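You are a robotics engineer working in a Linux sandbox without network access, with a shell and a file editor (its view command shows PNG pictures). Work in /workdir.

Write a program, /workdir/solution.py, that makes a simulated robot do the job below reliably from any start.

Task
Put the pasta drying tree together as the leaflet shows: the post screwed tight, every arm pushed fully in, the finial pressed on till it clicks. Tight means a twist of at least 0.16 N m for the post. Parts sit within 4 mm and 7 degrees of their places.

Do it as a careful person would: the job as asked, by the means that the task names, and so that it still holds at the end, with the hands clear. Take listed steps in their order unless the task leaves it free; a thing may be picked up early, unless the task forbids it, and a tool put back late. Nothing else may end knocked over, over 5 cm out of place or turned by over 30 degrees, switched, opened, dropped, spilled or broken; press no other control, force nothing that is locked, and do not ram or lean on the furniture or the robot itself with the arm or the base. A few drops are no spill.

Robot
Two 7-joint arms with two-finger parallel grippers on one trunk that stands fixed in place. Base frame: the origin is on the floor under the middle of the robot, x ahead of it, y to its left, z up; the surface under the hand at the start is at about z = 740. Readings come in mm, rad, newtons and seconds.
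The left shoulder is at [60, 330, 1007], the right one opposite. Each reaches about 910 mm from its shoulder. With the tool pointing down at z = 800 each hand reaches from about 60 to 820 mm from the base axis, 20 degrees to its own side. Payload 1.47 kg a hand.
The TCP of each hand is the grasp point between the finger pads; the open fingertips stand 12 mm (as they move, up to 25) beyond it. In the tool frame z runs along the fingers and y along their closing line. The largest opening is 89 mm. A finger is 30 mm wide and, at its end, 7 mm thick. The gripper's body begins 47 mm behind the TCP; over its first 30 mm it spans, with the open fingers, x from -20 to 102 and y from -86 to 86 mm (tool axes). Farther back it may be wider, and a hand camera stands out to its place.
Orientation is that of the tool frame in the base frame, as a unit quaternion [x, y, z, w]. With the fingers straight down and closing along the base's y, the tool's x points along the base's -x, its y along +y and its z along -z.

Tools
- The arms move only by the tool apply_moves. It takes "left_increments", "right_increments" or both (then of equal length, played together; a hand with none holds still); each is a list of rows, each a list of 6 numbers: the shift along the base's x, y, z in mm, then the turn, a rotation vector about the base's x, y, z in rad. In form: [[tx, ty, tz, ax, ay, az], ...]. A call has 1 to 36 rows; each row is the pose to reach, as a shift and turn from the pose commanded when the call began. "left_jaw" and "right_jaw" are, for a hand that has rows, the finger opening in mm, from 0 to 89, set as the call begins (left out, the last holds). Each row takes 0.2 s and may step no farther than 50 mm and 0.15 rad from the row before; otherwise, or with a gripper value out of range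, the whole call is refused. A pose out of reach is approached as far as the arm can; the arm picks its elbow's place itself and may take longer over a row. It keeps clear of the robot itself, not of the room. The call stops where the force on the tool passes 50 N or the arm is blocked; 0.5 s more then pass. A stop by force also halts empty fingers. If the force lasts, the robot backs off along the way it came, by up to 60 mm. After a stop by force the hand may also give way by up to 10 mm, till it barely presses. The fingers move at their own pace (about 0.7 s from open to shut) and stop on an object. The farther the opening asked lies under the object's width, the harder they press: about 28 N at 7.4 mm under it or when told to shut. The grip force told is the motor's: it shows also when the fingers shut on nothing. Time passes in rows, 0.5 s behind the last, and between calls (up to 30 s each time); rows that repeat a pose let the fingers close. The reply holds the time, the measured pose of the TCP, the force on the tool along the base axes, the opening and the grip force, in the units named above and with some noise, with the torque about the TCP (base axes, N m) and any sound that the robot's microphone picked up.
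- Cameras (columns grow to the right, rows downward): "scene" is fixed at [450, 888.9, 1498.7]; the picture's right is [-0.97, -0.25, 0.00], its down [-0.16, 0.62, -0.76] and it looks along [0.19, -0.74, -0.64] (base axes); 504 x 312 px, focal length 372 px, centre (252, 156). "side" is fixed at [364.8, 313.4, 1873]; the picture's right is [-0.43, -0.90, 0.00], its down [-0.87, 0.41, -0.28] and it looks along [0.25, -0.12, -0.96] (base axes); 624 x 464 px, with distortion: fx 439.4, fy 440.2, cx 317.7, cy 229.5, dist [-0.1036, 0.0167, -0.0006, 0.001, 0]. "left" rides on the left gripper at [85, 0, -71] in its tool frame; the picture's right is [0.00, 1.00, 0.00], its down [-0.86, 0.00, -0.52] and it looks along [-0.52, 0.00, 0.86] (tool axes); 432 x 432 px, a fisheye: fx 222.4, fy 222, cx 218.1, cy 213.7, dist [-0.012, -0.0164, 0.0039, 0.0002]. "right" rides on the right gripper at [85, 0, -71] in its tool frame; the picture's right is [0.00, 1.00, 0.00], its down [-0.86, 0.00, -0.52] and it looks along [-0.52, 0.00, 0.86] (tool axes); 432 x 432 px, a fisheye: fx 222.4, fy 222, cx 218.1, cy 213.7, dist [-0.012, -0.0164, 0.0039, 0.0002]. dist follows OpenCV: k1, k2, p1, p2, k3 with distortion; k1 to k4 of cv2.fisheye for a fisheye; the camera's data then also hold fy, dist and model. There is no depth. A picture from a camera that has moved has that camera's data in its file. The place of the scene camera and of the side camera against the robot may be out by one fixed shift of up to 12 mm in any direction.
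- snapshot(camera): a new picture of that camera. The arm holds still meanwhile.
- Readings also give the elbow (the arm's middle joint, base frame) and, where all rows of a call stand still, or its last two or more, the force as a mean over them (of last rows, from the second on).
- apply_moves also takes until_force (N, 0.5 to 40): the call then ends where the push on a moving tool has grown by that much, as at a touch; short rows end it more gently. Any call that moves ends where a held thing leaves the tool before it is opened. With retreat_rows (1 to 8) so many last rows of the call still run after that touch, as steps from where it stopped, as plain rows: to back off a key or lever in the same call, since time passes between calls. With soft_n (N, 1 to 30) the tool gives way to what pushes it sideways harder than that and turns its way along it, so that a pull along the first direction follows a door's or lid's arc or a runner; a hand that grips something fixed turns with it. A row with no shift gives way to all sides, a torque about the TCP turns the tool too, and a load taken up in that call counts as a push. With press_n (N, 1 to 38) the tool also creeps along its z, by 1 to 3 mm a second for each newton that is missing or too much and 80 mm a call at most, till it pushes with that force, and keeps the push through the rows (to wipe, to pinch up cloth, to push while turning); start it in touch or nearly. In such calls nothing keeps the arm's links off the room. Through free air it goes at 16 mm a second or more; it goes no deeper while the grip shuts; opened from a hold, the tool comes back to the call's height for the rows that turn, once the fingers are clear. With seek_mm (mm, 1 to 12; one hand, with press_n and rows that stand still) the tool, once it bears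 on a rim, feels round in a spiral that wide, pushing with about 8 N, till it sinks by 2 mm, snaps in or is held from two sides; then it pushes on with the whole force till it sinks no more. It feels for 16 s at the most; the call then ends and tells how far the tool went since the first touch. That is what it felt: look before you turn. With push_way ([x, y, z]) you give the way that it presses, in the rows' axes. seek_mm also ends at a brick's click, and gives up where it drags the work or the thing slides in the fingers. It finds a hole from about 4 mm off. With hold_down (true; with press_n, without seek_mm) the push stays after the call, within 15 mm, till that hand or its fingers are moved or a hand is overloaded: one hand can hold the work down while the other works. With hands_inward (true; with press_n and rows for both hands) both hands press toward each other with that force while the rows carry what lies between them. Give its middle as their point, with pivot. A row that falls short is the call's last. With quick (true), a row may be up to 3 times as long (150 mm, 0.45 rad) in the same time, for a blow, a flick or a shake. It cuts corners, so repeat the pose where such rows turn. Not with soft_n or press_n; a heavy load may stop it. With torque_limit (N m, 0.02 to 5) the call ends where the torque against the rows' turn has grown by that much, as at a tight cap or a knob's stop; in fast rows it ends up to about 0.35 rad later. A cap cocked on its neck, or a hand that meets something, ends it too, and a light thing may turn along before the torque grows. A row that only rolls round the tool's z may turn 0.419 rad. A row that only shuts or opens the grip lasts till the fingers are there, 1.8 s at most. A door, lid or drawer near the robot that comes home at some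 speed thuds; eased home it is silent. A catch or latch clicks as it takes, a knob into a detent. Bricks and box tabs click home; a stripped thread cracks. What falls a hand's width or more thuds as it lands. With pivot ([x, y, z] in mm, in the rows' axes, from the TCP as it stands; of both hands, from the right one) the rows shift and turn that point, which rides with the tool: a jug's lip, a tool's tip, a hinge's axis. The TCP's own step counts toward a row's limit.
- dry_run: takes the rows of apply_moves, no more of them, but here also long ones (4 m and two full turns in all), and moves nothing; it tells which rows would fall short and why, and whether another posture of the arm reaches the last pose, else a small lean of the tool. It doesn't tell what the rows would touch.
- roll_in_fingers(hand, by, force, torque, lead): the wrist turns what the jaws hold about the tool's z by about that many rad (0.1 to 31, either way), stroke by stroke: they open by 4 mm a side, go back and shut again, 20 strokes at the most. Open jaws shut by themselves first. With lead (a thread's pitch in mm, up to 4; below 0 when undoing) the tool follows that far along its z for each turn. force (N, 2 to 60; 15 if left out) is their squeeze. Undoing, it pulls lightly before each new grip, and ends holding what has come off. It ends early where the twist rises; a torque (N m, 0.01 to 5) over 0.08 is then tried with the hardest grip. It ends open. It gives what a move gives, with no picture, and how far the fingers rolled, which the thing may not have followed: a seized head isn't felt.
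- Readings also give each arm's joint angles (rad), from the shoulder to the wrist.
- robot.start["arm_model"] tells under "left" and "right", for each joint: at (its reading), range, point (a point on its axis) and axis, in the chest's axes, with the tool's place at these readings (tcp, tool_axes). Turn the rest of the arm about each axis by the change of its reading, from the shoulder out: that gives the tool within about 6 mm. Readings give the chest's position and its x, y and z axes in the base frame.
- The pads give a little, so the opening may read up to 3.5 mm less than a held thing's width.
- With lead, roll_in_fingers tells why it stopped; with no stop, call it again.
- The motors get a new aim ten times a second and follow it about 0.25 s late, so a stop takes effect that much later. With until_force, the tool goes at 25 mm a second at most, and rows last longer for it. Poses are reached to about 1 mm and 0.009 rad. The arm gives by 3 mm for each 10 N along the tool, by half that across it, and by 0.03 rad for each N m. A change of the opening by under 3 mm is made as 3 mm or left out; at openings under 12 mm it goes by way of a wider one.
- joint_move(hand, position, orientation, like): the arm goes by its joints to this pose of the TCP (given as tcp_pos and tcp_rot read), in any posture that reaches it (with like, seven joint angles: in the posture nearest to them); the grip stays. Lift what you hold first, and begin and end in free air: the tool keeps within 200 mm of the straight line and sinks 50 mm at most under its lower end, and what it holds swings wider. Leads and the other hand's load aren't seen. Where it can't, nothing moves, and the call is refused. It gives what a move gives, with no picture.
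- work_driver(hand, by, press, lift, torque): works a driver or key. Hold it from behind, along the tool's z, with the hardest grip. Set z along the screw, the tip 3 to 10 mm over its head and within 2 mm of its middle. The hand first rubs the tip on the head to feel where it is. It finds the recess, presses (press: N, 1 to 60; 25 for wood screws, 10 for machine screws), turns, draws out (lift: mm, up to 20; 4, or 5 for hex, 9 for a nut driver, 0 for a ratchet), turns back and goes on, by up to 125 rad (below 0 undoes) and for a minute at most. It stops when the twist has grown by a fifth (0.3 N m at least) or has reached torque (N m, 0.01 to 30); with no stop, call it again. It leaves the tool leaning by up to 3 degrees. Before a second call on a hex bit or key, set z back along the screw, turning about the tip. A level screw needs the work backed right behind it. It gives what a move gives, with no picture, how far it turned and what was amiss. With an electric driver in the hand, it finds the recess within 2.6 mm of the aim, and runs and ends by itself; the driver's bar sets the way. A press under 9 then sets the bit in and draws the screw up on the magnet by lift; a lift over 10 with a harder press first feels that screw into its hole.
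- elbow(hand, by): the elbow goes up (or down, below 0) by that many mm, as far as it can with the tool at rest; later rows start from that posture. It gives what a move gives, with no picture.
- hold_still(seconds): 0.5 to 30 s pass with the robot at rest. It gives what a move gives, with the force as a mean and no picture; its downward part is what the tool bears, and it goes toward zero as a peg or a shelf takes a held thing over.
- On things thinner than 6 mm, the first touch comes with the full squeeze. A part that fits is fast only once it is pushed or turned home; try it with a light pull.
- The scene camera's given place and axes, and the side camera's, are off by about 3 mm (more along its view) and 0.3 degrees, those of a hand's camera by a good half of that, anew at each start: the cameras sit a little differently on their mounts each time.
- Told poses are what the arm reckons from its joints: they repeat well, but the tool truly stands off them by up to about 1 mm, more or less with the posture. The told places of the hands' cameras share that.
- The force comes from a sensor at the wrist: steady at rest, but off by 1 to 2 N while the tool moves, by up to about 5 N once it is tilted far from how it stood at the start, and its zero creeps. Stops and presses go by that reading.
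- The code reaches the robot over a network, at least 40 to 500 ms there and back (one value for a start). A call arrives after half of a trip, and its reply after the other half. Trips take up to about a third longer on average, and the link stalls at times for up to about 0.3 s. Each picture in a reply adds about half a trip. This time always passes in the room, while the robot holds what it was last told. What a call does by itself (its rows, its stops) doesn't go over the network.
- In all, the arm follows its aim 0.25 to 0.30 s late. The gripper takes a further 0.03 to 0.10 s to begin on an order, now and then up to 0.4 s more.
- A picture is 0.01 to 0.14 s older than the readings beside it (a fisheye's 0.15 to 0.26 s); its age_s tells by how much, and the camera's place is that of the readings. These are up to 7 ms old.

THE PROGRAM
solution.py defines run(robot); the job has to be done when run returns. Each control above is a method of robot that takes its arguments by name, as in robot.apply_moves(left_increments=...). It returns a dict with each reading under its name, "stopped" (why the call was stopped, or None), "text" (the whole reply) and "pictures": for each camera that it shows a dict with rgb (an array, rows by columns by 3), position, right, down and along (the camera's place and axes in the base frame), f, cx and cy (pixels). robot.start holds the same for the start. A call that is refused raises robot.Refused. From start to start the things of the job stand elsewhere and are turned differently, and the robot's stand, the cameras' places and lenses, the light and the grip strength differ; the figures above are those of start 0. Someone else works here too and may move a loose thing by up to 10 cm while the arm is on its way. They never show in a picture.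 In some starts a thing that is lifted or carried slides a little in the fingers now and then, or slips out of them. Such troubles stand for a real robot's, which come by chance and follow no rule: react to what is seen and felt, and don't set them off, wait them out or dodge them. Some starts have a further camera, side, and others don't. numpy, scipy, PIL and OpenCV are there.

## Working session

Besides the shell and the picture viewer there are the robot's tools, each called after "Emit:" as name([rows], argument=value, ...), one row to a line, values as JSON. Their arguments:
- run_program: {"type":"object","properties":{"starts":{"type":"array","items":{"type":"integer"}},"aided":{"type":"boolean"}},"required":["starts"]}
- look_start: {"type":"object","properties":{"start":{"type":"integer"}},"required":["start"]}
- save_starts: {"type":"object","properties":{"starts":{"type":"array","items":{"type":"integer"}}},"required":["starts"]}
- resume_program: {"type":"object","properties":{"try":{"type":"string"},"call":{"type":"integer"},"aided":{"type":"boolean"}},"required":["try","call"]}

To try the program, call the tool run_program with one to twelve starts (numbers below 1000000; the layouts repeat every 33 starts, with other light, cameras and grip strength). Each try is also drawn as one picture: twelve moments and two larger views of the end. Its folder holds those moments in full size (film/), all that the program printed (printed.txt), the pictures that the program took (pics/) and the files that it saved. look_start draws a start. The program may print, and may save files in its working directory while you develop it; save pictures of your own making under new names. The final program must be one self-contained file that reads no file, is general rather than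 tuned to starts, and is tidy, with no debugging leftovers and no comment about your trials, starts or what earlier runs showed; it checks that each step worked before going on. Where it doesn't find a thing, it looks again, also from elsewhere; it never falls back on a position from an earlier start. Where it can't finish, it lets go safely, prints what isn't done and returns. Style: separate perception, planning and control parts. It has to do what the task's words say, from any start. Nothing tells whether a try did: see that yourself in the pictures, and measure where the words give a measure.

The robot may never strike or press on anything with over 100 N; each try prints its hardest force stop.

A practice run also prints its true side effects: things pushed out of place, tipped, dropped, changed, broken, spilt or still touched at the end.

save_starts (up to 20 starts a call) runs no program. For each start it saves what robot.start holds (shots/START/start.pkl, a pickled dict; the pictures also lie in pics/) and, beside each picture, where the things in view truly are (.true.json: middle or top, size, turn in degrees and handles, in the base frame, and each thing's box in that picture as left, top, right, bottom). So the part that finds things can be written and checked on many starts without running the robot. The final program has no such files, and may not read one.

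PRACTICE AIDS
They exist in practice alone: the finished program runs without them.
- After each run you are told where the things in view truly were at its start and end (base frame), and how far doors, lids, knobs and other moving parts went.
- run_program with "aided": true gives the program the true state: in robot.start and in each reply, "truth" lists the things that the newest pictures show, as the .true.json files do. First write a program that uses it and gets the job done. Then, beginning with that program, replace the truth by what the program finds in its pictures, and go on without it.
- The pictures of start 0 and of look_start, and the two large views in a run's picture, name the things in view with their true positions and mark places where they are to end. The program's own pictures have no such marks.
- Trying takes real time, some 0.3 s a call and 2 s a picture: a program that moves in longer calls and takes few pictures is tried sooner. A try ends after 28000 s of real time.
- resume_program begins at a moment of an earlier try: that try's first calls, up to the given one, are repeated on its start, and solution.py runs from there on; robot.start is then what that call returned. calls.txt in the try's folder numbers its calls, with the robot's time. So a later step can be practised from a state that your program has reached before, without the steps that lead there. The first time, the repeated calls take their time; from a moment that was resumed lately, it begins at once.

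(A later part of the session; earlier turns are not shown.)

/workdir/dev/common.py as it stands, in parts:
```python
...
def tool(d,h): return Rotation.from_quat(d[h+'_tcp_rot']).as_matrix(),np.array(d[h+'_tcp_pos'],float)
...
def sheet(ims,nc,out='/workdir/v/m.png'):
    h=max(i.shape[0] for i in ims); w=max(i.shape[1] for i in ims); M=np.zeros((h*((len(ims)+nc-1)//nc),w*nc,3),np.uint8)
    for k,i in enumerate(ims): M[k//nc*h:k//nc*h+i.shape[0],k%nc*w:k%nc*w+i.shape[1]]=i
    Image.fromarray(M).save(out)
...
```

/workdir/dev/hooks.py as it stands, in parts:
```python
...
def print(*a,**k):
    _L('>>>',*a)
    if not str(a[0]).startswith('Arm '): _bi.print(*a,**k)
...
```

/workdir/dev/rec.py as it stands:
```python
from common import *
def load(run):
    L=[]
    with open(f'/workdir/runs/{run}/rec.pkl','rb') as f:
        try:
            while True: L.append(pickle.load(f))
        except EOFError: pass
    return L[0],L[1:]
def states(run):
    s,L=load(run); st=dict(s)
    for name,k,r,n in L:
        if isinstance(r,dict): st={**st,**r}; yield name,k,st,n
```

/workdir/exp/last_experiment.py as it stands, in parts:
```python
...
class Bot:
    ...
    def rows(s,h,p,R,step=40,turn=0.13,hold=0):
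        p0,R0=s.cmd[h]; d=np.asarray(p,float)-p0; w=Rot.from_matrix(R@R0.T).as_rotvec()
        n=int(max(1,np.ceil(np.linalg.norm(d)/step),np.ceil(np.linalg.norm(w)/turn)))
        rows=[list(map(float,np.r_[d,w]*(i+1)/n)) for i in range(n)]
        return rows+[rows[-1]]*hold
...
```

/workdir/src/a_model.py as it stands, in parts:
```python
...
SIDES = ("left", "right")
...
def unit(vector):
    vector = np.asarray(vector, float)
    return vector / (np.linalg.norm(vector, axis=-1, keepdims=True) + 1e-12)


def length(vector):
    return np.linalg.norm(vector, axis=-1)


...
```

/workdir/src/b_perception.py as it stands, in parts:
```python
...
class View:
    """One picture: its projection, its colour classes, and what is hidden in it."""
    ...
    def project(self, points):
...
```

View /workdir/v/m.png

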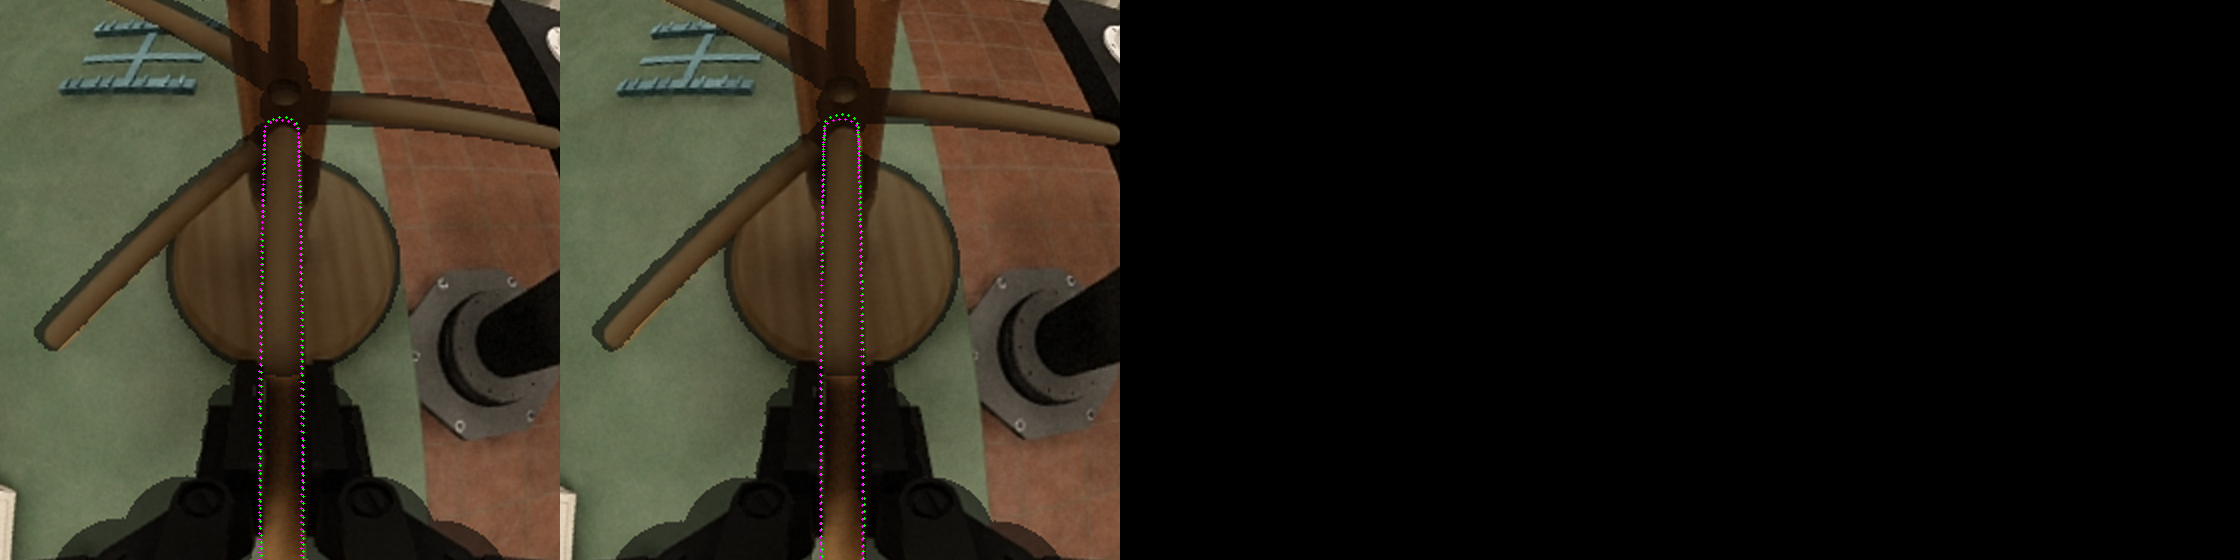

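```bash
cd /workdir && for s in 5 9; do echo start $s; grep -E "short|Setback" runs/019_start$s/printed.txt | cut -c1-70 | tr '\n' ';' ; echo; done; awk '/== fit_finial/{f=1} f' runs/019_start5/printed.txt | grep -v -E "snap (l|r)" | cut -c1-150 | head -120
```

```text
start 5
[45 68]     short -1.1 post;[121 207]     short -0.7 head;[167 280]     short -2.3 arm;[200 325]     short -1.9 arm;[233 370]     short -1.3 arm;[264 414]     short -1.5 arm;Setback: the arm is not seen as it should sit in the fingers.;[332 517]     short -1.7 arm;[368 568]     short -0.9 arm;[405 619]     short -2.1 arm;[442 671]     short -1.9 arm;[468 704]     short 10.0 finial;[475 711]     short 10.3 finial;[480 716]     short 9.5 finial;Setback: the finial does not go onto its pin.;Setback: the finial is not seen as it should sit in the fingers.;Setback: the finial is not seen as it should sit in the fingers.;[524 768]     short 9.0 finial;[531 776]     short 2.2 finial;
start 9
[28 41]     short 5.0 post;[119 196]     short -0.9 head;Setback: the arm is not seen as it should sit in the fingers.;Setback: the arm is not seen as it should sit in the fingers.;Setback: the arm is not seen as it should sit in the fingers.;Setback: the arm is not seen as it should sit in the fingers.;Setback: the arm is not seen as it should sit in the fingers.;Setback: the arm is not seen as it should sit in the fingers.;Setback: the arm is not seen as it should sit in the fingers.;[376 606]     short -0.1 arm;[406 650]     short -0.7 arm;[437 693]     short -2.7 arm;[470 739]     short -0.9 arm;[514 808]     short -0.3 arm;[552 860]     short -1.0 arm;[586 909]     short -1.0 arm;[622 959]     short -1.6 arm;[651 999]     short 10.0 finial;[656 1004]     short 10.8 finial;[661 1010]     short 3.9 finial;
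[446 676] == fit_finial
[447 677]   L 1 [ 553.9   -7.3 1039.3] F [ 0.  -0.1 -0.6] Tz 0.01 w 60.0  
[448 678]   L 3 [ 554.4   -7.6 1084.2] F [ 0.2 -0.1 -0.8] Tz 0.01 w 60.0  
[448 678] GRASP right finial [ 717.1 -186.4  758. ] tilt 15 drop 11 sense 0 cost 0.9
[449 681]   L J [ 353.8  290.7 1145.3] F [-0.2 -0.2 -0.8] Tz 0.03 w 60.0   Jerr 0.01
[450 682]   R J [ 514.8 -163.4 1117.2] F [0.  0.4 0.2] Tz -0.01 w 29.6   Jerr 0.04
[451 684]   R J [ 720.7 -199.6  842.5] F [-0.1  0.5  0.5] Tz 0.0 w 29.6   Jerr 0.02
[452 686]   R 1 [ 720.6 -198.6  842.3] F [0.  0.3 0.1] Tz 0.0 w 55.6  
[453 686]   R 2 [ 720.2 -198.1  826.8] F [-0.1  0.3  0.2] Tz -0.01 w 55.6  
[454 686]     fit finial share 0.62 moved [-2.3  2.4  0. ] turn 0.0 at [ 714.8 -184.   740. ] ERR [-0.2  2.   0. ]
[454 686]     find finial 758 | 1.60 [ 714.8 -184. ] ERR [-0.2  2.   0. ]
[455 688]   R 2 [ 717.7 -194.5  826.9] F [0.  0.3 0.2] Tz -0.01 w 55.6  
[456 691]   R 12 [ 715.9 -188.2  776.3] F [0.1 0.2 0.2] Tz 0.0 w 55.6 until_=5  
[457 692]   R 1 [ 715.8 -188.2  776.4] F [0.1 0.3 0.4] Tz 0.0 w 31.6  
[458 693]   R 2 [ 716.  -188.1  794.4] F [-0.2  0.1 -0.1] Tz -0.01 w 31.6  
[459 694]   R 4 [ 720.8 -198.9  842.2] F [ 0.   0.2 -0.1] Tz -0.01 w 31.6  
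[460 696]   R J [ 767.3 -299.6 1103.3] F [-0.3  0.5  0. ] Tz -0.05 w 31.6   Jerr 0.03
[461 698]   R J [ 555.   -11.4 1112.7] F [-0.3  0.1  0.1] Tz -0.02 w 31.6   Jerr 0.0
[462 698]     fit base share 1.00 moved [-0.6  0.3  0. ] turn 0.0 at [553.8  -7.3 740. ] ERR [0.8 1.7 0. ]
[463 699]   R 2 [ 555.6  -11.6 1111.7] F [ 0.1  0.3 -0.1] Tz 0.0 w 31.6  
[464 699]     fit finial share 0.59 moved [ 0.6 -2.1  1.7] turn 0.0 at [ 555.1   -9.5 1077. ] ERR [ 0.1 -0.5  1. ]
[464 699]     fit head share 0.64 moved [-0.2 -0.8  0. ] turn 0.0 at [553.6  -8.  876. ] ERR [0.6 1.  0. ]
[465 700]   R 3 [ 553.8   -9.7 1087.4] F [0.  0.2 0. ] Tz 0.0 w 31.6  
[466 701]   R 2 [ 554.6  -11.2 1086.2] F [0.  0.3 0.1] Tz -0.01 w 31.6  
[467 702]   R 2 [ 553.8   -9.6 1086.3] F [0.  0.2 0.1] Tz -0.01 w 31.6  
[468 704]   R 12 [ 554.3   -9.8 1082.8] F [-0.1  0.1  0.3] Tz 0.0 w 31.6 until_=4 STOP stopped in row 7 (right hand): the force on the tool changed by
[468 704]     short 10.0 finial
[469 705]   R 1 [ 554.2   -9.8 1090.1] F [ 0.1  0.3 -0.2] Tz 0.0 w 31.6  
[470 706]   R 2 [ 553.4   -9.6 1111.2] F [ 0.1  0.2 -0.1] Tz -0.01 w 31.6  
[471 706]     fit finial share 1.00 moved [ 0.1  0.1 -0. ] turn 0.0 at [ 553.    -7.4 1076.4] ERR [-0.1  0.6  1.4]
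[471 706]     fit head share 0.93 moved [ 0.3 -0.1  0. ] turn 0.0 at [553.9  -8.1 876. ] ERR [0.9 0.9 0. ]
[472 707]   R 3 [ 554.7  -10.7 1087. ] F [0.1 0.2 0.1] Tz 0.0 w 31.6  
[473 708]   R 2 [ 554.7  -10.7 1087.1] F [0.1 0.3 0. ] Tz 0.0 w 31.6  
[474 709]   R 2 [ 553.9  -10.1 1085.9] F [0.  0.3 0. ] Tz 0.0 w 31.6  
[475 711]   R 12 [ 554.1   -9.6 1083.1] F [-0.1  0.   0.3] Tz 0.0 w 31.6 until_=4 STOP stopped in row 5 (right hand): the force on the tool changed by
[475 711]     short 10.3 finial
[476 712]   R 1 [ 554.3   -9.6 1090.7] F [ 0.1  0.3 -0.1] Tz 0.0 w 31.6  
[477 713]   R 2 [ 553.8  -10.5 1110.9] F [0.  0.3 0. ] Tz -0.01 w 31.6  
[478 713]     fit finial share 1.00 moved [ 0.  -0.   0.1] turn 0.0 at [ 553.4   -8.3 1076.2] ERR [ 0.4 -0.3  1.2]
[478 713]     fit head share 0.61 moved [-0.2 -0.2  0. ] turn 0.0 at [553.8  -8.3 876. ] ERR [ 0.8 -0.3  0. ]
[479 714]   R 3 [ 554.3  -10.8 1086.6] F [0.1 0.2 0. ] Tz 0.0 w 31.6  
[480 716]   R 12 [ 554.5  -10.5 1082.2] F [ 0.   0.2 -0.1] Tz 0.0 w 31.6 until_=4 STOP stopped in row 6 (right hand): the force on the tool changed by
[480 716]     short 9.5 finial
[481 717]   R 1 [ 554.3  -10.4 1090.1] F [0.1 0.4 0.1] Tz 0.0 w 31.6  
Setback: the finial does not go onto its pin.
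[481 717] == take_stock
[482 718]   R 3 [ 555.3  -11.1 1114. ] F [ 0.   0.2 -0.1] Tz -0.01 w 31.6  
[483 721]   R J [ 353.8 -290.3 1145.1] F [-0.1  0.4  0.5] Tz -0.04 w 31.6   Jerr 0.01
[485 721]     armpattern 16 was 18 [0.2 0.3 0.3 0.4 0.3 0.1 0.2 0.5]
[485 721] == fit_finial
[486 724]   R J [ 552.4   -8.9 1110.8] F [0.  0.3 0.3] Tz -0.02 w 31.6   Jerr 0.06
[487 724]     fit base share 1.00 moved [ 0.4 -0.5  0. ] turn 0.0 at [554.2  -8.7 740. ] ERR [1.2 0.3 0. ]
[488 725]   R 2 [ 551.4   -9.9 1110.4] F [0.  0.3 0.1] Tz -0.02 w 31.6  
[489 725]     fit finial share 0.00 moved [0.1 0.1 0. ] turn 0.0 at [ 553.3   -9.  1075.8] ERR [0.4 0.1 1.8]
Setback: the finial is not seen as it should sit in the fingers.
[489 725] == take_stock
[490 726]   R 2 [ 552.8   -9.2 1111.5] F [-0.1  0.3  0.2] Tz -0.02 w 31.6  
[491 728]   R J [ 353.7 -290.8 1145.4] F [0.1 0.4 0.5] Tz -0.05 w 31.6   Jerr 0.01
[493 728]     armpattern 16 was 18 [0.2 0.4 0.3 0.4 0.4 0.1 0.2 0.5]
[494 731]   R J [ 438.  -219.   849.1] F [0.5 0.1 0.5] Tz -0.03 w 31.6   Jerr 0.03
[495 732]   R 4 [ 438.8 -218.9  803.4] F [0.2 0.3 0.3] Tz -0.03 w 31.6  
[496 735]   R 17 [ 438.  -218.5  776.3] F [0.3 0.2 0.8] Tz -0.02 w 31.6 until_=3 STOP stopped in row 11 (right hand): the force on the tool changed by
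[497 736]   R 1 [ 438.  -218.6  776.3] F [0.2 0.2 0.5] Tz -0.03 w 50.0  
[498 738]   R 4 [ 432.9 -215.6  822.5] F [0.1 0.3 0.3] Tz -0.04 w 50.0  
[498 738] == fit_finial
[498 738] GRASP right finial [ 440. -220.  758.] tilt 0 drop 11 sense 0 cost 0.9
[499 740]   R J [ 437.5 -221.7  896.2] F [0.  0.2 0.2] Tz -0.02 w 50.0   Jerr 0.02
[500 741]   R J [ 439.5 -220.3  839.1] F [ 0.   0.2 -0.1] Tz -0.01 w 50.0   Jerr 0.02
[501 742]   R 1 [ 440.6 -219.9  839.9] F [0.2 0.2 0.2] Tz -0.02 w 56.0  
[502 743]   R 2 [ 439.3 -220.4  823.4] F [0.3 0.2 0.3] Tz -0.01 w 56.0  
[503 743]     fit finial share 0.81 moved [-0.6  0.3  0. ] turn 0.0 at [ 439.4 -219.7  740. ] ERR [0.4 0.3 0. ]
[504 744]   R 2 [ 439.7 -219.5  823.4] F [0.2 0.2 0.3] Tz -0.01 w 56.0  
[505 745]   R 2 [ 439.5 -219.5  823.3] F [0.2 0.1 0.3] Tz -0.02 w 56.0  
[506 748]   R 11 [ 439.3 -219.7  773.7] F [0.3 0.3 0.4] Tz -0.01 w 56.0 until_=5  
[507 749]   R 1 [ 439.2 -219.7  773.8] F [0.2 0.2 0.4] Tz -0.02 w 31.2  
[508 750]   R 2 [ 439.1 -219.8  792.1] F [ 0.2  0.1 -0.1] Tz -0.02 w 31.2  
[509 752]   R 4 [ 440.4 -220.2  839.9] F [ 0.4  0.2 -0.1] Tz -0.03 w 31.2  
[510 754]   R J [ 550.4 -428.9 1155.6] F [0.1 0.1 0.2] Tz -0.02 w 31.2   Jerr 0.13
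[511 756]   R J [ 553.7   -7.7 1109.3] F [ 0.1  0.1 -0.3] Tz -0.02 w 31.2   Jerr 0.01
[512 756]     fit base share 1.00 moved [-0.9 -1.4  0. ] turn 0.0 at [553.3 -10.1 740. ] ERR [ 0.3 -1.1  0. ]
[513 757]   R 2 [ 553.3  -10.7 1110.1] F [ 0.1  0.3 -0.1] Tz -0.02 w 31.2  
[514 757]     fit finial share 0.46 moved [-0.6  0.5  1.2] turn 0.0 at [ 552.8  -10.3 1077.5] ERR [-0.2  0.7  1.5]
Setback: the finial is not seen as it should sit in the fingers.
[514 757] == take_stock
[515 758]   R 2 [ 554.3   -8.  1109.5] F [0.2 0.1 0.1] Tz -0.02 w 31.2  
[516 761]   R J [ 353.8 -290.5 1144.5] F [0.3 0.1 0.6] Tz -0.03 w 31.2   Jerr 0.01
[518 761]     armpattern 16 was 18 [0.2 0.3 0.3 0.4 0.4 0.1 0.2 0.5]
[518 761] == fit_finial
[519 764]   R J [ 553.6  -10.3 1108.1] F [ 0.4  0.3 -0.3] Tz -0.01 w 31.2   Jerr 0.02
[520 764]     fit base share 1.00 moved [0.8 1.6 0. ] turn 0.0 at [554.   -8.5 740. ] ERR [1.  0.5 0. ]
[521 765]   R 2 [ 554.    -8.7 1111.6] F [0.3 0.2 0. ] Tz -0.02 w 31.2  
[522 765]     fit finial share 0.50 moved [-0.7 -0.1  1.1] turn 0.0 at [ 553.5   -8.7 1078.9] ERR [-0.5 -0.7  0.9]
[522 765]     fit head share 0.79 moved [-0.1  0.2  0. ] turn 0.0 at [553.9  -8.4 876. ] ERR [ 0.9 -0.4  0. ]
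[523 766]   R 3 [ 554.3   -8.7 1084.9] F [0.1 0.1 0.2] Tz -0.02 w 31.2  
[524 768]   R 12 [ 553.9   -8.8 1079.7] F [0.  0.1 0.2] Tz -0.02 w 31.2 until_=4 STOP stopped in row 6 (right hand): the force on the tool changed by 
[524 768]     short 9.0 finial
[525 769]   R 1 [ 554.4   -8.1 1088.1] F [ 0.3  0.3 -0.1] Tz -0.03 w 31.2  
[526 770]   R 2 [ 554.1   -8.3 1109.4] F [0.5 0.3 0.1] Tz -0.03 w 31.2  
[527 770]     fit finial share 0.54 moved [ 0.5  0.2 -0.4] turn 0.0 at [ 554.2   -8.5 1076.2] ERR [ 0.1 -0.4  1.2]
[527 770]     fit head share 0.74 moved [-0.  -0.1  0. ] turn 0.0 at [553.9  -8.5 876. ] ERR [ 0.9 -0.5  0. ]
[528 771]   R 3 [ 553.8   -8.9 1084.5] F [0.4 0.3 0.1] Tz -0.03 w 31.2  
[529 772]   R 2 [ 554.3   -7.7 1085.1] F [0.3 0.1 0. ] Tz -0.02 w 31.2  
[530 774]   R 2 [ 553.8   -8.9 1085.1] F [0.4 0.1 0.1] Tz -0.02 w 31.2  
[531 776]   R 12 [ 553.7   -8.6 1073.4] F [0.1 0.  1.2] Tz -0.02 w 31.2 until_=4 STOP stopped in row 11 (right hand): the force on the tool changed by
[531 776]     short 2.2 finial
[532 778]   R 5 [ 553.8   -8.6 1073. ] F [-0.8 -0.2  9.3] Tz -0.02 w 31.2 press_=10  
[533 780]   R 5 [ 554.    -8.3 1072.1] F [-1.6 -0.9 13.1] Tz -0.02 w 31.2 press_=14  HEARD snap
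[534 781]   R 1 [ 553.9   -8.4 1072.1] F [0.2 0.1 0.3] Tz -0.01 w 50.0  
[535 782]   R 4 [ 553.9   -8.4 1108.5] F [ 0.1 -0.1  0.1] Tz -0.03 w 50.0  
The finial has clicked.
[535 782] == finish
[536 785]   R J [ 353.6 -290.8 1144.7] F [0.  0.  0.7] Tz -0.02 w 50.0   Jerr 0.01
The tree is put together.
```

```bash
cd /workdir/dev && python3 - <<'E'
from rec import *
D=[]
for run in ('019_start15','019_start5','019_start9'):
    prev=None; acc={h:None for h in SIDES}
    for name,k,r,n in states(run):
        if name=='joint_move':
            h=k['hand']; acc[h]=[np.array(k['position']),[]]; e=tool(r,h)[1]-acc[h][0]; acc[h][1].append((n,'J',np.zeros(3),e)); D.append(acc[h][1])
        if name=='apply_moves':
            h='left' if 'left_increments' in k else 'right'; rows=np.array(k[h+'_increments'])
            if r['stopped'] or 'press_n' in k or length(r[h+'_contact_force'])>2: acc[h]=None
            if acc[h]: acc[h][0]=acc[h][0]+rows[-1,:3]; acc[h][1].append((n,len(rows),rows[-1,:3],tool(r,h)[1]-acc[h][0]))
for d in [d for d in D if len(d)>8][3:8]:
    for x in d: print(*x)
    print()
E=np.array([x[3] for d in D for x in d if x[1]!='J']); print(E.std(0),np.abs(E).max(0))
E
```

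```text
130 J [0. 0. 0.] [-0.42  0.72  0.5 ]
131 1 [0. 0. 0.] [0.28 0.02 0.3 ]
132 3 [  5.42   1.5  -22.3 ] [-0.44 -0.08  0.49]
134 2 [ 1.86  2.07 -0.2 ] [-0.29  0.55  0.69]
135 2 [-0.14 -0.63 -0.2 ] [0.65 0.08 0.89]
136 2 [-0.94  0.47 -0.2 ] [-0.1   0.02  0.59]
137 13 [ 15.77   4.09 -57.7 ] [0.03 0.53 1.08]
138 2 [-0.13 -0.51 -0.5 ] [0.16 1.14 0.28]
139 2 [-0.13 -0.61  0.8 ] [-0.01  0.34  0.48]
140 2 [ 0.17  0.79 -0.2 ] [0.12 0.05 0.57]
141 1 [0. 0. 0.] [0.12 0.25 0.77]
142 2 [ 0.  0. 18.] [0.12 0.35 0.67]
143 4 [-21.7  -7.5  62.1] [-0.48  0.45 -0.03]

157 J [0. 0. 0.] [ 0.37 -0.17 -0.73]
158 1 [0. 0. 0.] [ 0.37 -0.07 -0.43]
159 2 [  1.17   6.51 -15.57] [-0.2   0.22 -0.05]
161 2 [ 0.42  1.07 -0.37] [-0.52  0.46  0.42]
162 2 [ 0.32 -0.23 -0.47] [-0.14 -0.51 -0.21]
163 2 [-0.38  0.97  0.63] [ 0.14  0.32 -0.03]
164 12 [  4.69  19.27 -50.17] [-0.45  0.15 -0.66]
165 2 [0.59 0.17 0.63] [-0.04  0.18 -0.08]
166 2 [-0.41 -0.03 -0.57] [ 0.07  0.51 -0.51]
167 2 [-0.11 -0.33  0.43] [0.08 0.64 0.06]
168 1 [0. 0. 0.] [ 0.08  0.74 -0.04]
169 2 [ 0.  0. 18.] [-0.22  0.14 -0.64]
170 4 [ -5.7 -27.6  47.7] [ 0.18 -0.06  0.06]

172 J [0. 0. 0.] [ 0.34 -0.58 -0.09]
173 1 [0. 0. 0.] [ 0.34 -0.18 -0.19]
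175 2 [-0.32  1.39  0.  ] [-0.34  0.03  0.21]
176 2 [ 0.68 -0.21 -0.4 ] [ 0.27 -0.25  0.11]
177 2 [-0.62  0.29  0.1 ] [0.49 0.56 0.21]
178 10 [ -0.22  -0.81 -41.6 ] [0.3  0.48 0.21]
184 2 [ 0.21  0.65 -0.1 ] [0.29 0.13 0.21]
185 8 [-0. -0. -0.] [ 0.49  0.23 -0.19]
186 1 [0. 0. 0.] [ 0.49  0.13 -0.19]
187 14 [0. 0. 0.] [ 0.39 -0.17 -0.19]

179 J [0. 0. 0.] [ 0.42 -0.13 -0.16]
180 7 [ -8.1 109.7  25. ] [0.12 0.07 0.24]
182 7 [   8.4 -109.9  -25.4] [-0.38 -0.13  0.34]
189 7 [ -9.02 130.46   0.1 ] [-0.56  0.52  0.04]
190 4 [-1.8  26.28  0.3 ] [ 0.24  0.03 -0.26]
192 2 [-0.31 13.64  0.31] [ 0.15 -0.21  0.14]
193 2 [ 0.09  0.24 -0.39] [ 0.05 -0.56  0.53]
194 2 [ 0.09  0.34 -0.39] [-0.54 -0.1   0.72]
195 10 [-0.75  8.97 -0.  ] [-0.49 -0.07  0.32]

201 J [0. 0. 0.] [-0.34  0.36 -0.03]
202 2 [  1.87   6.09 -15.97] [-0.11 -0.33 -0.35]
204 2 [0.04 2.56 0.33] [-0.14 -0.29  0.52]
205 2 [ 0.04 -0.04 -0.87] [-0.08 -0.36  0.19]
206 12 [  4.93  20.16 -49.67] [ 0.1   0.18 -0.03]
207 2 [-0.17 -0.54  0.23] [0.37 0.32 0.04]
208 1 [0. 0. 0.] [ 0.27  0.42 -0.06]
209 2 [ 0.  0. 18.] [-0.33  0.52 -0.06]
210 4 [ -6.7 -28.4  48. ] [ 0.27 -0.08  0.54]

[9.67 1.39 4.48] [264.59  36.87 122.34]
```

```bash
cd /workdir/dev && python3 - <<'E'
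from rec import *
seen=set()
for run in ('019_start15','019_start5','019_start9','019_start0'):
    acc={h:None for h in SIDES}
    for name,k,r,n in states(run):
        key=(name,bool(r['stopped']) and r['stopped'][18:48],tuple(a for a in k if a in('press_n','seek_mm','hold_down','torque_limit')))
        if key not in seen and (r['stopped'] or key[2]): seen.add(key); print(run,n,key,'\n   ',r['stopped'],'\n   ',[l for l in r['text'].split('\n') if not any(w in l for w in('joint angles','elbow','chest','tcp_','_ft_','gripper_w','finger_f','contact_f','clock'))][:5])
        if name=='joint_move': acc[k['hand']]=np.array(k['position'])
        if name=='apply_moves':
            h='left' if 'left_increments' in k else 'right'; rows=np.array(k[h+'_increments'])
            if r['stopped'] or 'press_n' in k: acc[h]=None
            if acc[h] is not None:
                acc[h]=acc[h]+rows[-1,:3]
                if length(tool(r,h)[1]-acc[h])>2.5: print('OFF',run,n,tool(r,h)[1]-acc[h],r[h+'_contact_force']); acc[h]=None
E
```

```text
019_start15 33 ('apply_moves', 'left hand): the held thing lef', ()) 
    stopped in row 1 (left hand): the held thing left the tool; the commanded pose is now the measured one 
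    ['left_mean force: [-0.09, 0.1, 0.64]', 'right_mean force: [-0.52, -0.33, 0.08]', "left joints allow a turn about the tool's z of: [0.698, -6.109]", 'stopped in row 1 (left hand): the held thing left the tool; the commanded pose is now the measured one']
019_start15 39 ('apply_moves', 'left hand): the force on the t', ()) 
    stopped in row 6 (left hand): the force on the tool changed by as much as was asked; the commanded pose now lies on the row's line, as far along as the tool got 
    ["left joints allow a turn about the tool's z of: [4.363, -2.443]", "stopped in row 6 (left hand): the force on the tool changed by as much as was asked; the commanded pose now lies on the row's line, as far along as the tool got"]
019_start15 67 ('apply_moves', '(right hand): the force on the', ()) 
    stopped in row 12 (right hand): the force on the tool changed by as much as was asked; the commanded pose now lies on the row's line, as far along as the tool got 
    ["right joints allow a turn about the tool's z of: [2.269, -4.712]", "stopped in row 12 (right hand): the force on the tool changed by as much as was asked; the commanded pose now lies on the row's line, as far along as the tool got"]
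019_start15 117 ('apply_moves', '(left hand): the force on the ', ()) 
    stopped in row 18 (left hand): the force on the tool changed by as much as was asked; the commanded pose now lies on the row's line, as far along as the tool got 
    ["left joints allow a turn about the tool's z of: [5.411, -0.524]", "stopped in row 18 (left hand): the force on the tool changed by as much as was asked; the commanded pose now lies on the row's line, as far along as the tool got"]
019_start15 118 ('apply_moves', False, ('press_n', 'hold_down')) 
    None 
    ['left_mean force: [-5.3, 4.16, 14.5]', 'left_still pressing with: 15', 'right_mean force: [-0.02, 0.17, -0.06]', "left joints allow a turn about the tool's z of: [5.585, -0.524]"]
019_start15 120 ('apply_moves', 'right hand): the torque grew b', ('torque_limit',)) 
    stopped in row 2 (right hand): the torque grew by the amount asked; the commanded pose is now the measured one 
    ['left_still pressing with: 15', "right joints allow a turn about the tool's z of: [2.269, -4.538]", 'stopped in row 2 (right hand): the torque grew by the amount asked; the commanded pose is now the measured one']
019_start15 153 ('apply_moves', 'right hand): the force on the ', ()) 
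    stopped in row 9 (right hand): the force on the tool changed by as much as was asked; the commanded pose now lies on the row's line, as far along as the tool got 
    ["right joints allow a turn about the tool's z of: [2.793, -3.142]", "stopped in row 9 (right hand): the force on the tool changed by as much as was asked; the commanded pose now lies on the row's line, as far along as the tool got"]
OFF 019_start15 196 [ 0.44 -3.77  0.72] [0.4, -3.6, 0.1]
OFF 019_start15 223 [ 0.08 -0.11  2.51] [-0.7, 0.4, 2.7]
OFF 019_start15 230 [ 0.41 -3.19  0.47] [0.3, -3.8, 0.0]
OFF 019_start15 300 [ 0.57 -3.02  0.19] [0.2, -4.2, 0.2]
OFF 019_start15 340 [0.14 0.21 2.8 ] [-0.8, 0.0, 3.1]
OFF 019_start15 383 [0.49 0.38 2.47] [-0.4, 0.6, 3.1]
019_start15 438 ('joint_move', '): the held thing left the too', ()) 
    stopped (left hand): the held thing left the tool; the commanded pose is now the measured one 
    ['heard: thud', 'stopped (left hand): the held thing left the tool; the commanded pose is now the measured one']
OFF 019_start15 458 [ 264.59   36.87 -122.34] [0.3, 0.6, -0.2]
OFF 019_start15 476 [0.29 0.07 2.59] [-0.3, 0.2, 3.7]
OFF 019_start15 501 [ 0.52 -0.61  2.37] [0.2, 1.0, 0.1]
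OFF 019_start15 558 [ 1.37 -3.24  3.06] [0.1, 0.8, 0.2]
OFF 019_start15 578 [-0.28  0.58  2.97] [-1.1, 1.2, 4.3]
OFF 019_start5 64 [-2.41 -2.45 -0.32] [-2.2, -1.6, -0.1]
019_start5 93 ('apply_moves', 'left hand): the torque grew by', ('torque_limit',)) 
    stopped in row 3 (left hand): the torque grew by the amount asked; the commanded pose is now the measured one 
    ['right_still pressing with: 15', "left joints allow a turn about the tool's z of: [5.061, -1.745]", 'stopped in row 3 (left hand): the torque grew by the amount asked; the commanded pose is now the measured one']
OFF 019_start5 217 [ 0.5  -0.42  2.47] [0.0, -0.1, 0.1]
OFF 019_start5 299 [-0.45  0.24  2.72] [-0.9, 0.3, 2.7]
OFF 019_start5 324 [-0.29 -0.2   2.82] [-1.3, 0.3, 4.1]
OFF 019_start5 333 [-1.43 -2.42  0.48] [-0.2, 0.1, 0.4]
019_start5 532 ('apply_moves', False, ('press_n',)) 
    None 
    ['left_mean force: [-0.11, 0.14, -0.91]', 'right_mean force: [-0.58, -0.21, 7.41]', "right joints allow a turn about the tool's z of: [2.793, -3.491]"]
019_start9 29 ('apply_moves', 'right hand): it sank and bears', ('press_n', 'seek_mm')) 
    stopped in row 5 (right hand): it sank and bears again, or is held from two sides; the commanded pose is now the measured one 
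    ['left_mean force: [0.15, 0.32, -0.51]', 'right_mean force: [-2.18, -1.96, 5.29]', "right joints allow a turn about the tool's z of: [2.269, -5.236]", 'the right tool went since the first touch: [-0.3, -1.8, -5.2]', 'stopped in row 5 (right hand): it sank and bears again, or is held from two sides; the commanded pose is now the measured one']
OFF 019_start9 281 [0.41 0.19 2.74] [-0.3, -0.3, 3.2]
OFF 019_start9 305 [0.41 0.19 2.75] [-0.2, -0.3, 2.0]
OFF 019_start9 345 [-0.1  -0.01  2.55] [-0.3, -0.4, 3.1]
OFF 019_start9 392 [ 0.42 -0.42  2.74] [0.6, 0.0, -0.7]
OFF 019_start9 506 [0.18 0.83 2.63] [-0.8, 0.6, 2.8]
OFF 019_start9 622 [ 0.95 -2.46  0.15] [-1.6, -3.6, -0.5]
OFF 019_start0 43 [ 0.99 -1.65 13.47] [-5.6, 2.3, 21.6]
OFF 019_start0 72 [ 2.35 -0.88 14.3 ] [-4.3, 2.3, 21.4]
OFF 019_start0 97 [ 1.23 -1.8  12.35] [-3.3, 2.4, 19.7]
OFF 019_start0 124 [ 1.73 -1.45 12.4 ] [-2.5, 2.7, 20.8]
OFF 019_start0 133 [ 1.17 -1.61 13.41] [-5.0, 3.0, 22.1]
```

```bash
cd /workdir/dev && OMP_NUM_THREADS=1 python3 replay.py 019_start5 454 464 471 489 514 527 size=130 sc=3 nc=4 | tail -1
```

```text
replay ended
```

View /workdir/v/m.png

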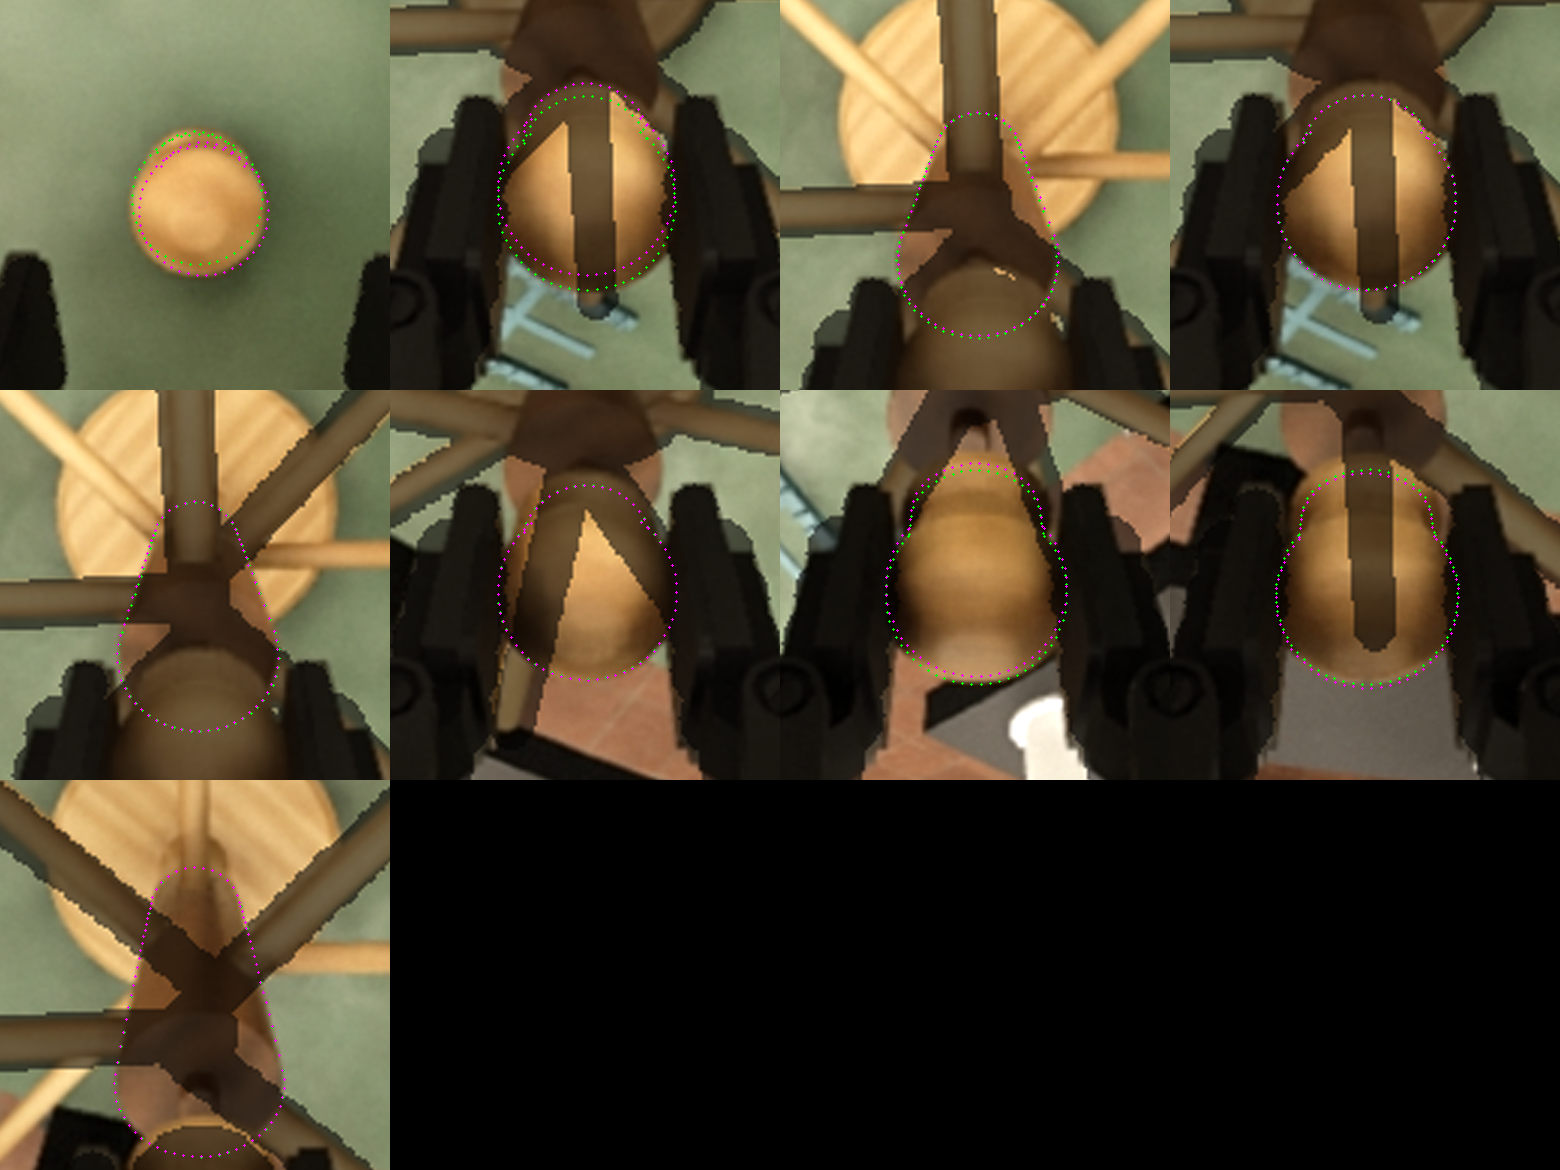

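```bash
cd /workdir && tail -12 runs/019_start15/printed.txt | cut -c1-250; ls runs/019_start15/ runs/019_start15/film | head -30; cd dev; python3 - <<'E'
from rec import *
ims=[]
for run in ('019_start5','019_start9'):
  for name,k,r,n in states(run):
    if name=='snapshot':
        h=k['camera']; P=r['pictures'][h]; R,p=tool(r,h); v=View(P)
        for t in r.get('truth',[]):
            c=np.array(t['centre'])
            if 'finial' in t['name'] and length(c-v.position)<190:
                u=v.project(c).astype(int); print(run,n,c,length(c-v.position).round(),np.degrees(np.arccos(unit(v.position-c)[2])).round())
                ims.append(cv2.resize(np.clip(P['rgb'][u[1]-48:u[1]+48,u[0]-48:u[0]+48]*1.3,0,255).astype(np.uint8),None,fx=3,fy=3,interpolation=cv2.INTER_CUBIC))
sheet(ims[:20],5)
E
```

```text
[603 968] == finish
[604 970]   L 9 [411.3 274.5 992.5] F [ 0.4  0.6 -0.3] Tz -0.09 w 11.5  
[605 973]   L J [706.8 364.1 831.3] F [ 0.4  0.5 -0.2] Tz -0.07 w 11.5   Jerr 0.02
[606 974]   L 3 [706.3 363.9 806. ] F [ 0.5  0.6 -0.3] Tz -0.08 w 11.5  
[607 977]   L 17 [706.6 364.3 781.7] F [0.6 0.4 1. ] Tz -0.04 w 11.5 until_=3 STOP stopped in row 8 (left hand): the force on the tool changed by as much 
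[608 978]   L 1 [706.6 364.3 781.7] F [ 0.5  0.3 -0.1] Tz -0.08 w 29.7  
[609 979]   L 3 [701.8 380.1 815.6] F [ 0.4  0.5 -0.1] Tz -0.08 w 29.7  
[610 983]   L J [ 353.5  290.5 1144.6] F [0.3 0.5 0. ] Tz 0.01 w 29.7   Jerr 0.01
[611 984]   R 1 [ 543.9   -5.  1042.6] F [ 0.   1.  -0.2] Tz -0.01 w 60.0  
[612 985]   R 3 [ 542.7   -3.3 1083.6] F [ 0.1  1.3 -0.1] Tz -0.01 w 60.0  
[613 988]   R J [ 354.2 -290.7 1145.5] F [0.2 0.6 0.5] Tz -0.06 w 60.0   Jerr 0.01
Not done: only 4 of 8 arms are in; the finial is not pressed on.
runs/019_start15/:
calls.txt
film
film.png
pics
printed.txt
rec.pkl
solution.py

runs/019_start15/film:
00_0s.png
01_45s.png
02_85s.png
03_120s.png
04_177s.png
05_253s.png
06_313s.png
07_436s.png
08_600s.png
09_747s.png
10_875s.png
11_988s.png
019_start5 454 [ 715. -186.  758.] 167.0 18.0
019_start5 462 [ 554.   -9. 1094.] 125.0 29.0
019_start5 464 [ 555.   -9. 1094.] 124.0 29.0
019_start5 471 [ 553.   -8. 1093.] 125.0 30.0
019_start5 478 [ 553.   -8. 1093.] 124.0 29.0
019_start5 485 [ 360. -290. 1128.] 125.0 14.0
019_start5 487 [ 554.   -8. 1092.] 125.0 29.0
019_start5 489 [ 553.   -9. 1092.] 125.0 30.0
019_start5 493 [ 360. -290. 1128.] 125.0 14.0
019_start5 503 [ 439. -220.  758.] 161.0 32.0
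019_start5 512 [ 553.   -8. 1093.] 122.0 44.0
019_start5 514 [ 553.  -11. 1094.] 122.0 44.0
019_start5 518 [ 362. -290. 1131.] 121.0 13.0
019_start5 520 [ 553.  -10. 1093.] 122.0 45.0
019_start5 522 [ 554.   -8. 1096.] 121.0 44.0
019_start5 527 [ 554.   -8. 1093.] 121.0 44.0
019_start9 26 [431. -89. 758.] 123.0 52.0Traceback (most recent call last):
  File "<stdin>", line 11, in <module>
cv2.error: OpenCV(4.12.0) /io/opencv/modules/imgproc/src/resize.cpp:4208: error: (-215:Assertion failed) !ssize.empty() in function 'resize'
```

View /workdir/v/m.png

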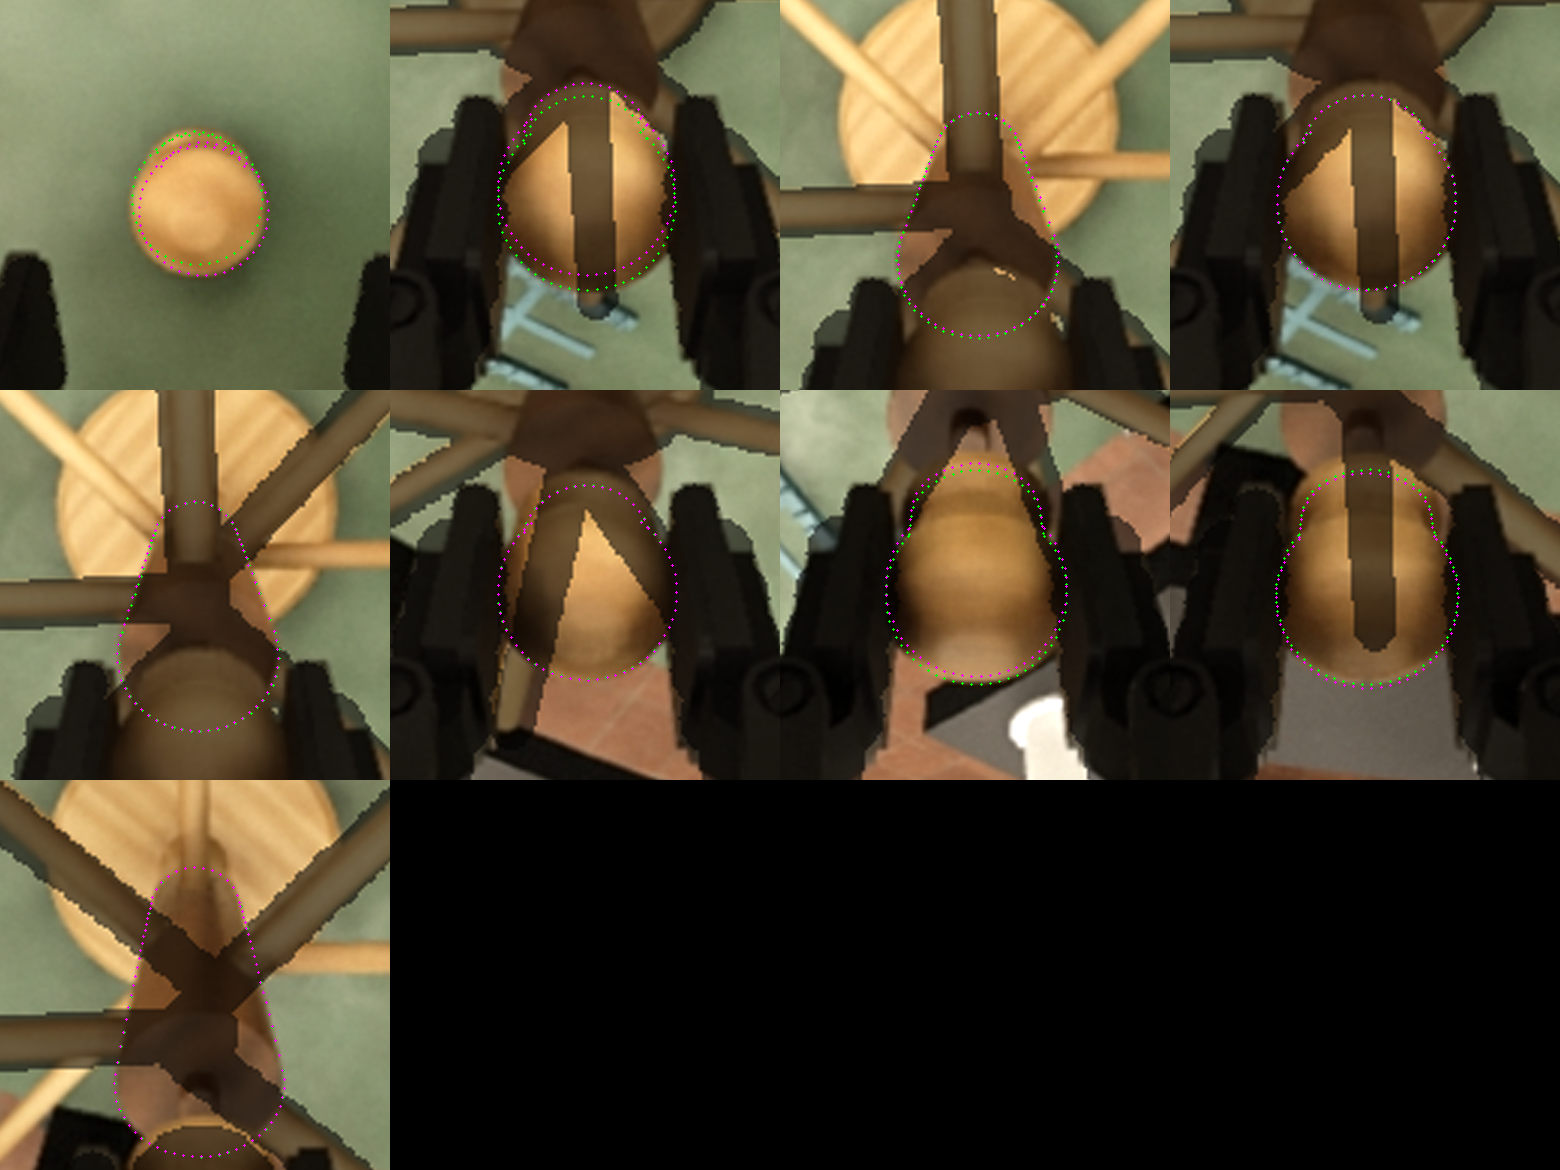

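```bash
cd /workdir/dev; python3 - <<'E'
from rec import *
ims=[]
for run in ('019_start5','019_start9','019_start15','019_start0'):
  for name,k,r,n in states(run):
    if name=='snapshot':
        h=k['camera']; P=r['pictures'][h]; R,p=tool(r,h); v=View(P)
        for t in r.get('truth',[]):
            c=np.array(t['centre']); ang=np.degrees(np.arccos(unit(v.position-c)[2])).round()
            u=v.project(c).astype(int)
            if 'finial' in t['name'] and length(c-v.position)<260 and ang>31 and u.min()>50 and u.max()<380:
                print(run,n,c,length(c-v.position).round(),ang)
                ims.append(cv2.resize(np.clip(P['rgb'][u[1]-44:u[1]+44,u[0]-44:u[0]+44]*1.4,0,255).astype(np.uint8),None,fx=3,fy=3,interpolation=cv2.INTER_CUBIC))
sheet(ims[:15],5)
E
```

```text
019_start5 503 [ 439. -220.  758.] 161.0 32.0
019_start5 512 [ 553.   -8. 1093.] 122.0 44.0
019_start5 514 [ 553.  -11. 1094.] 122.0 44.0
019_start5 520 [ 553.  -10. 1093.] 122.0 45.0
019_start5 522 [ 554.   -8. 1096.] 121.0 44.0
019_start5 527 [ 554.   -8. 1093.] 121.0 44.0
019_start9 11 [431. -89. 758.] 232.0 42.0
019_start15 160 [ 519. -209.  758.] 233.0 40.0
019_start15 203 [ 519. -209.  758.] 260.0 46.0
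```

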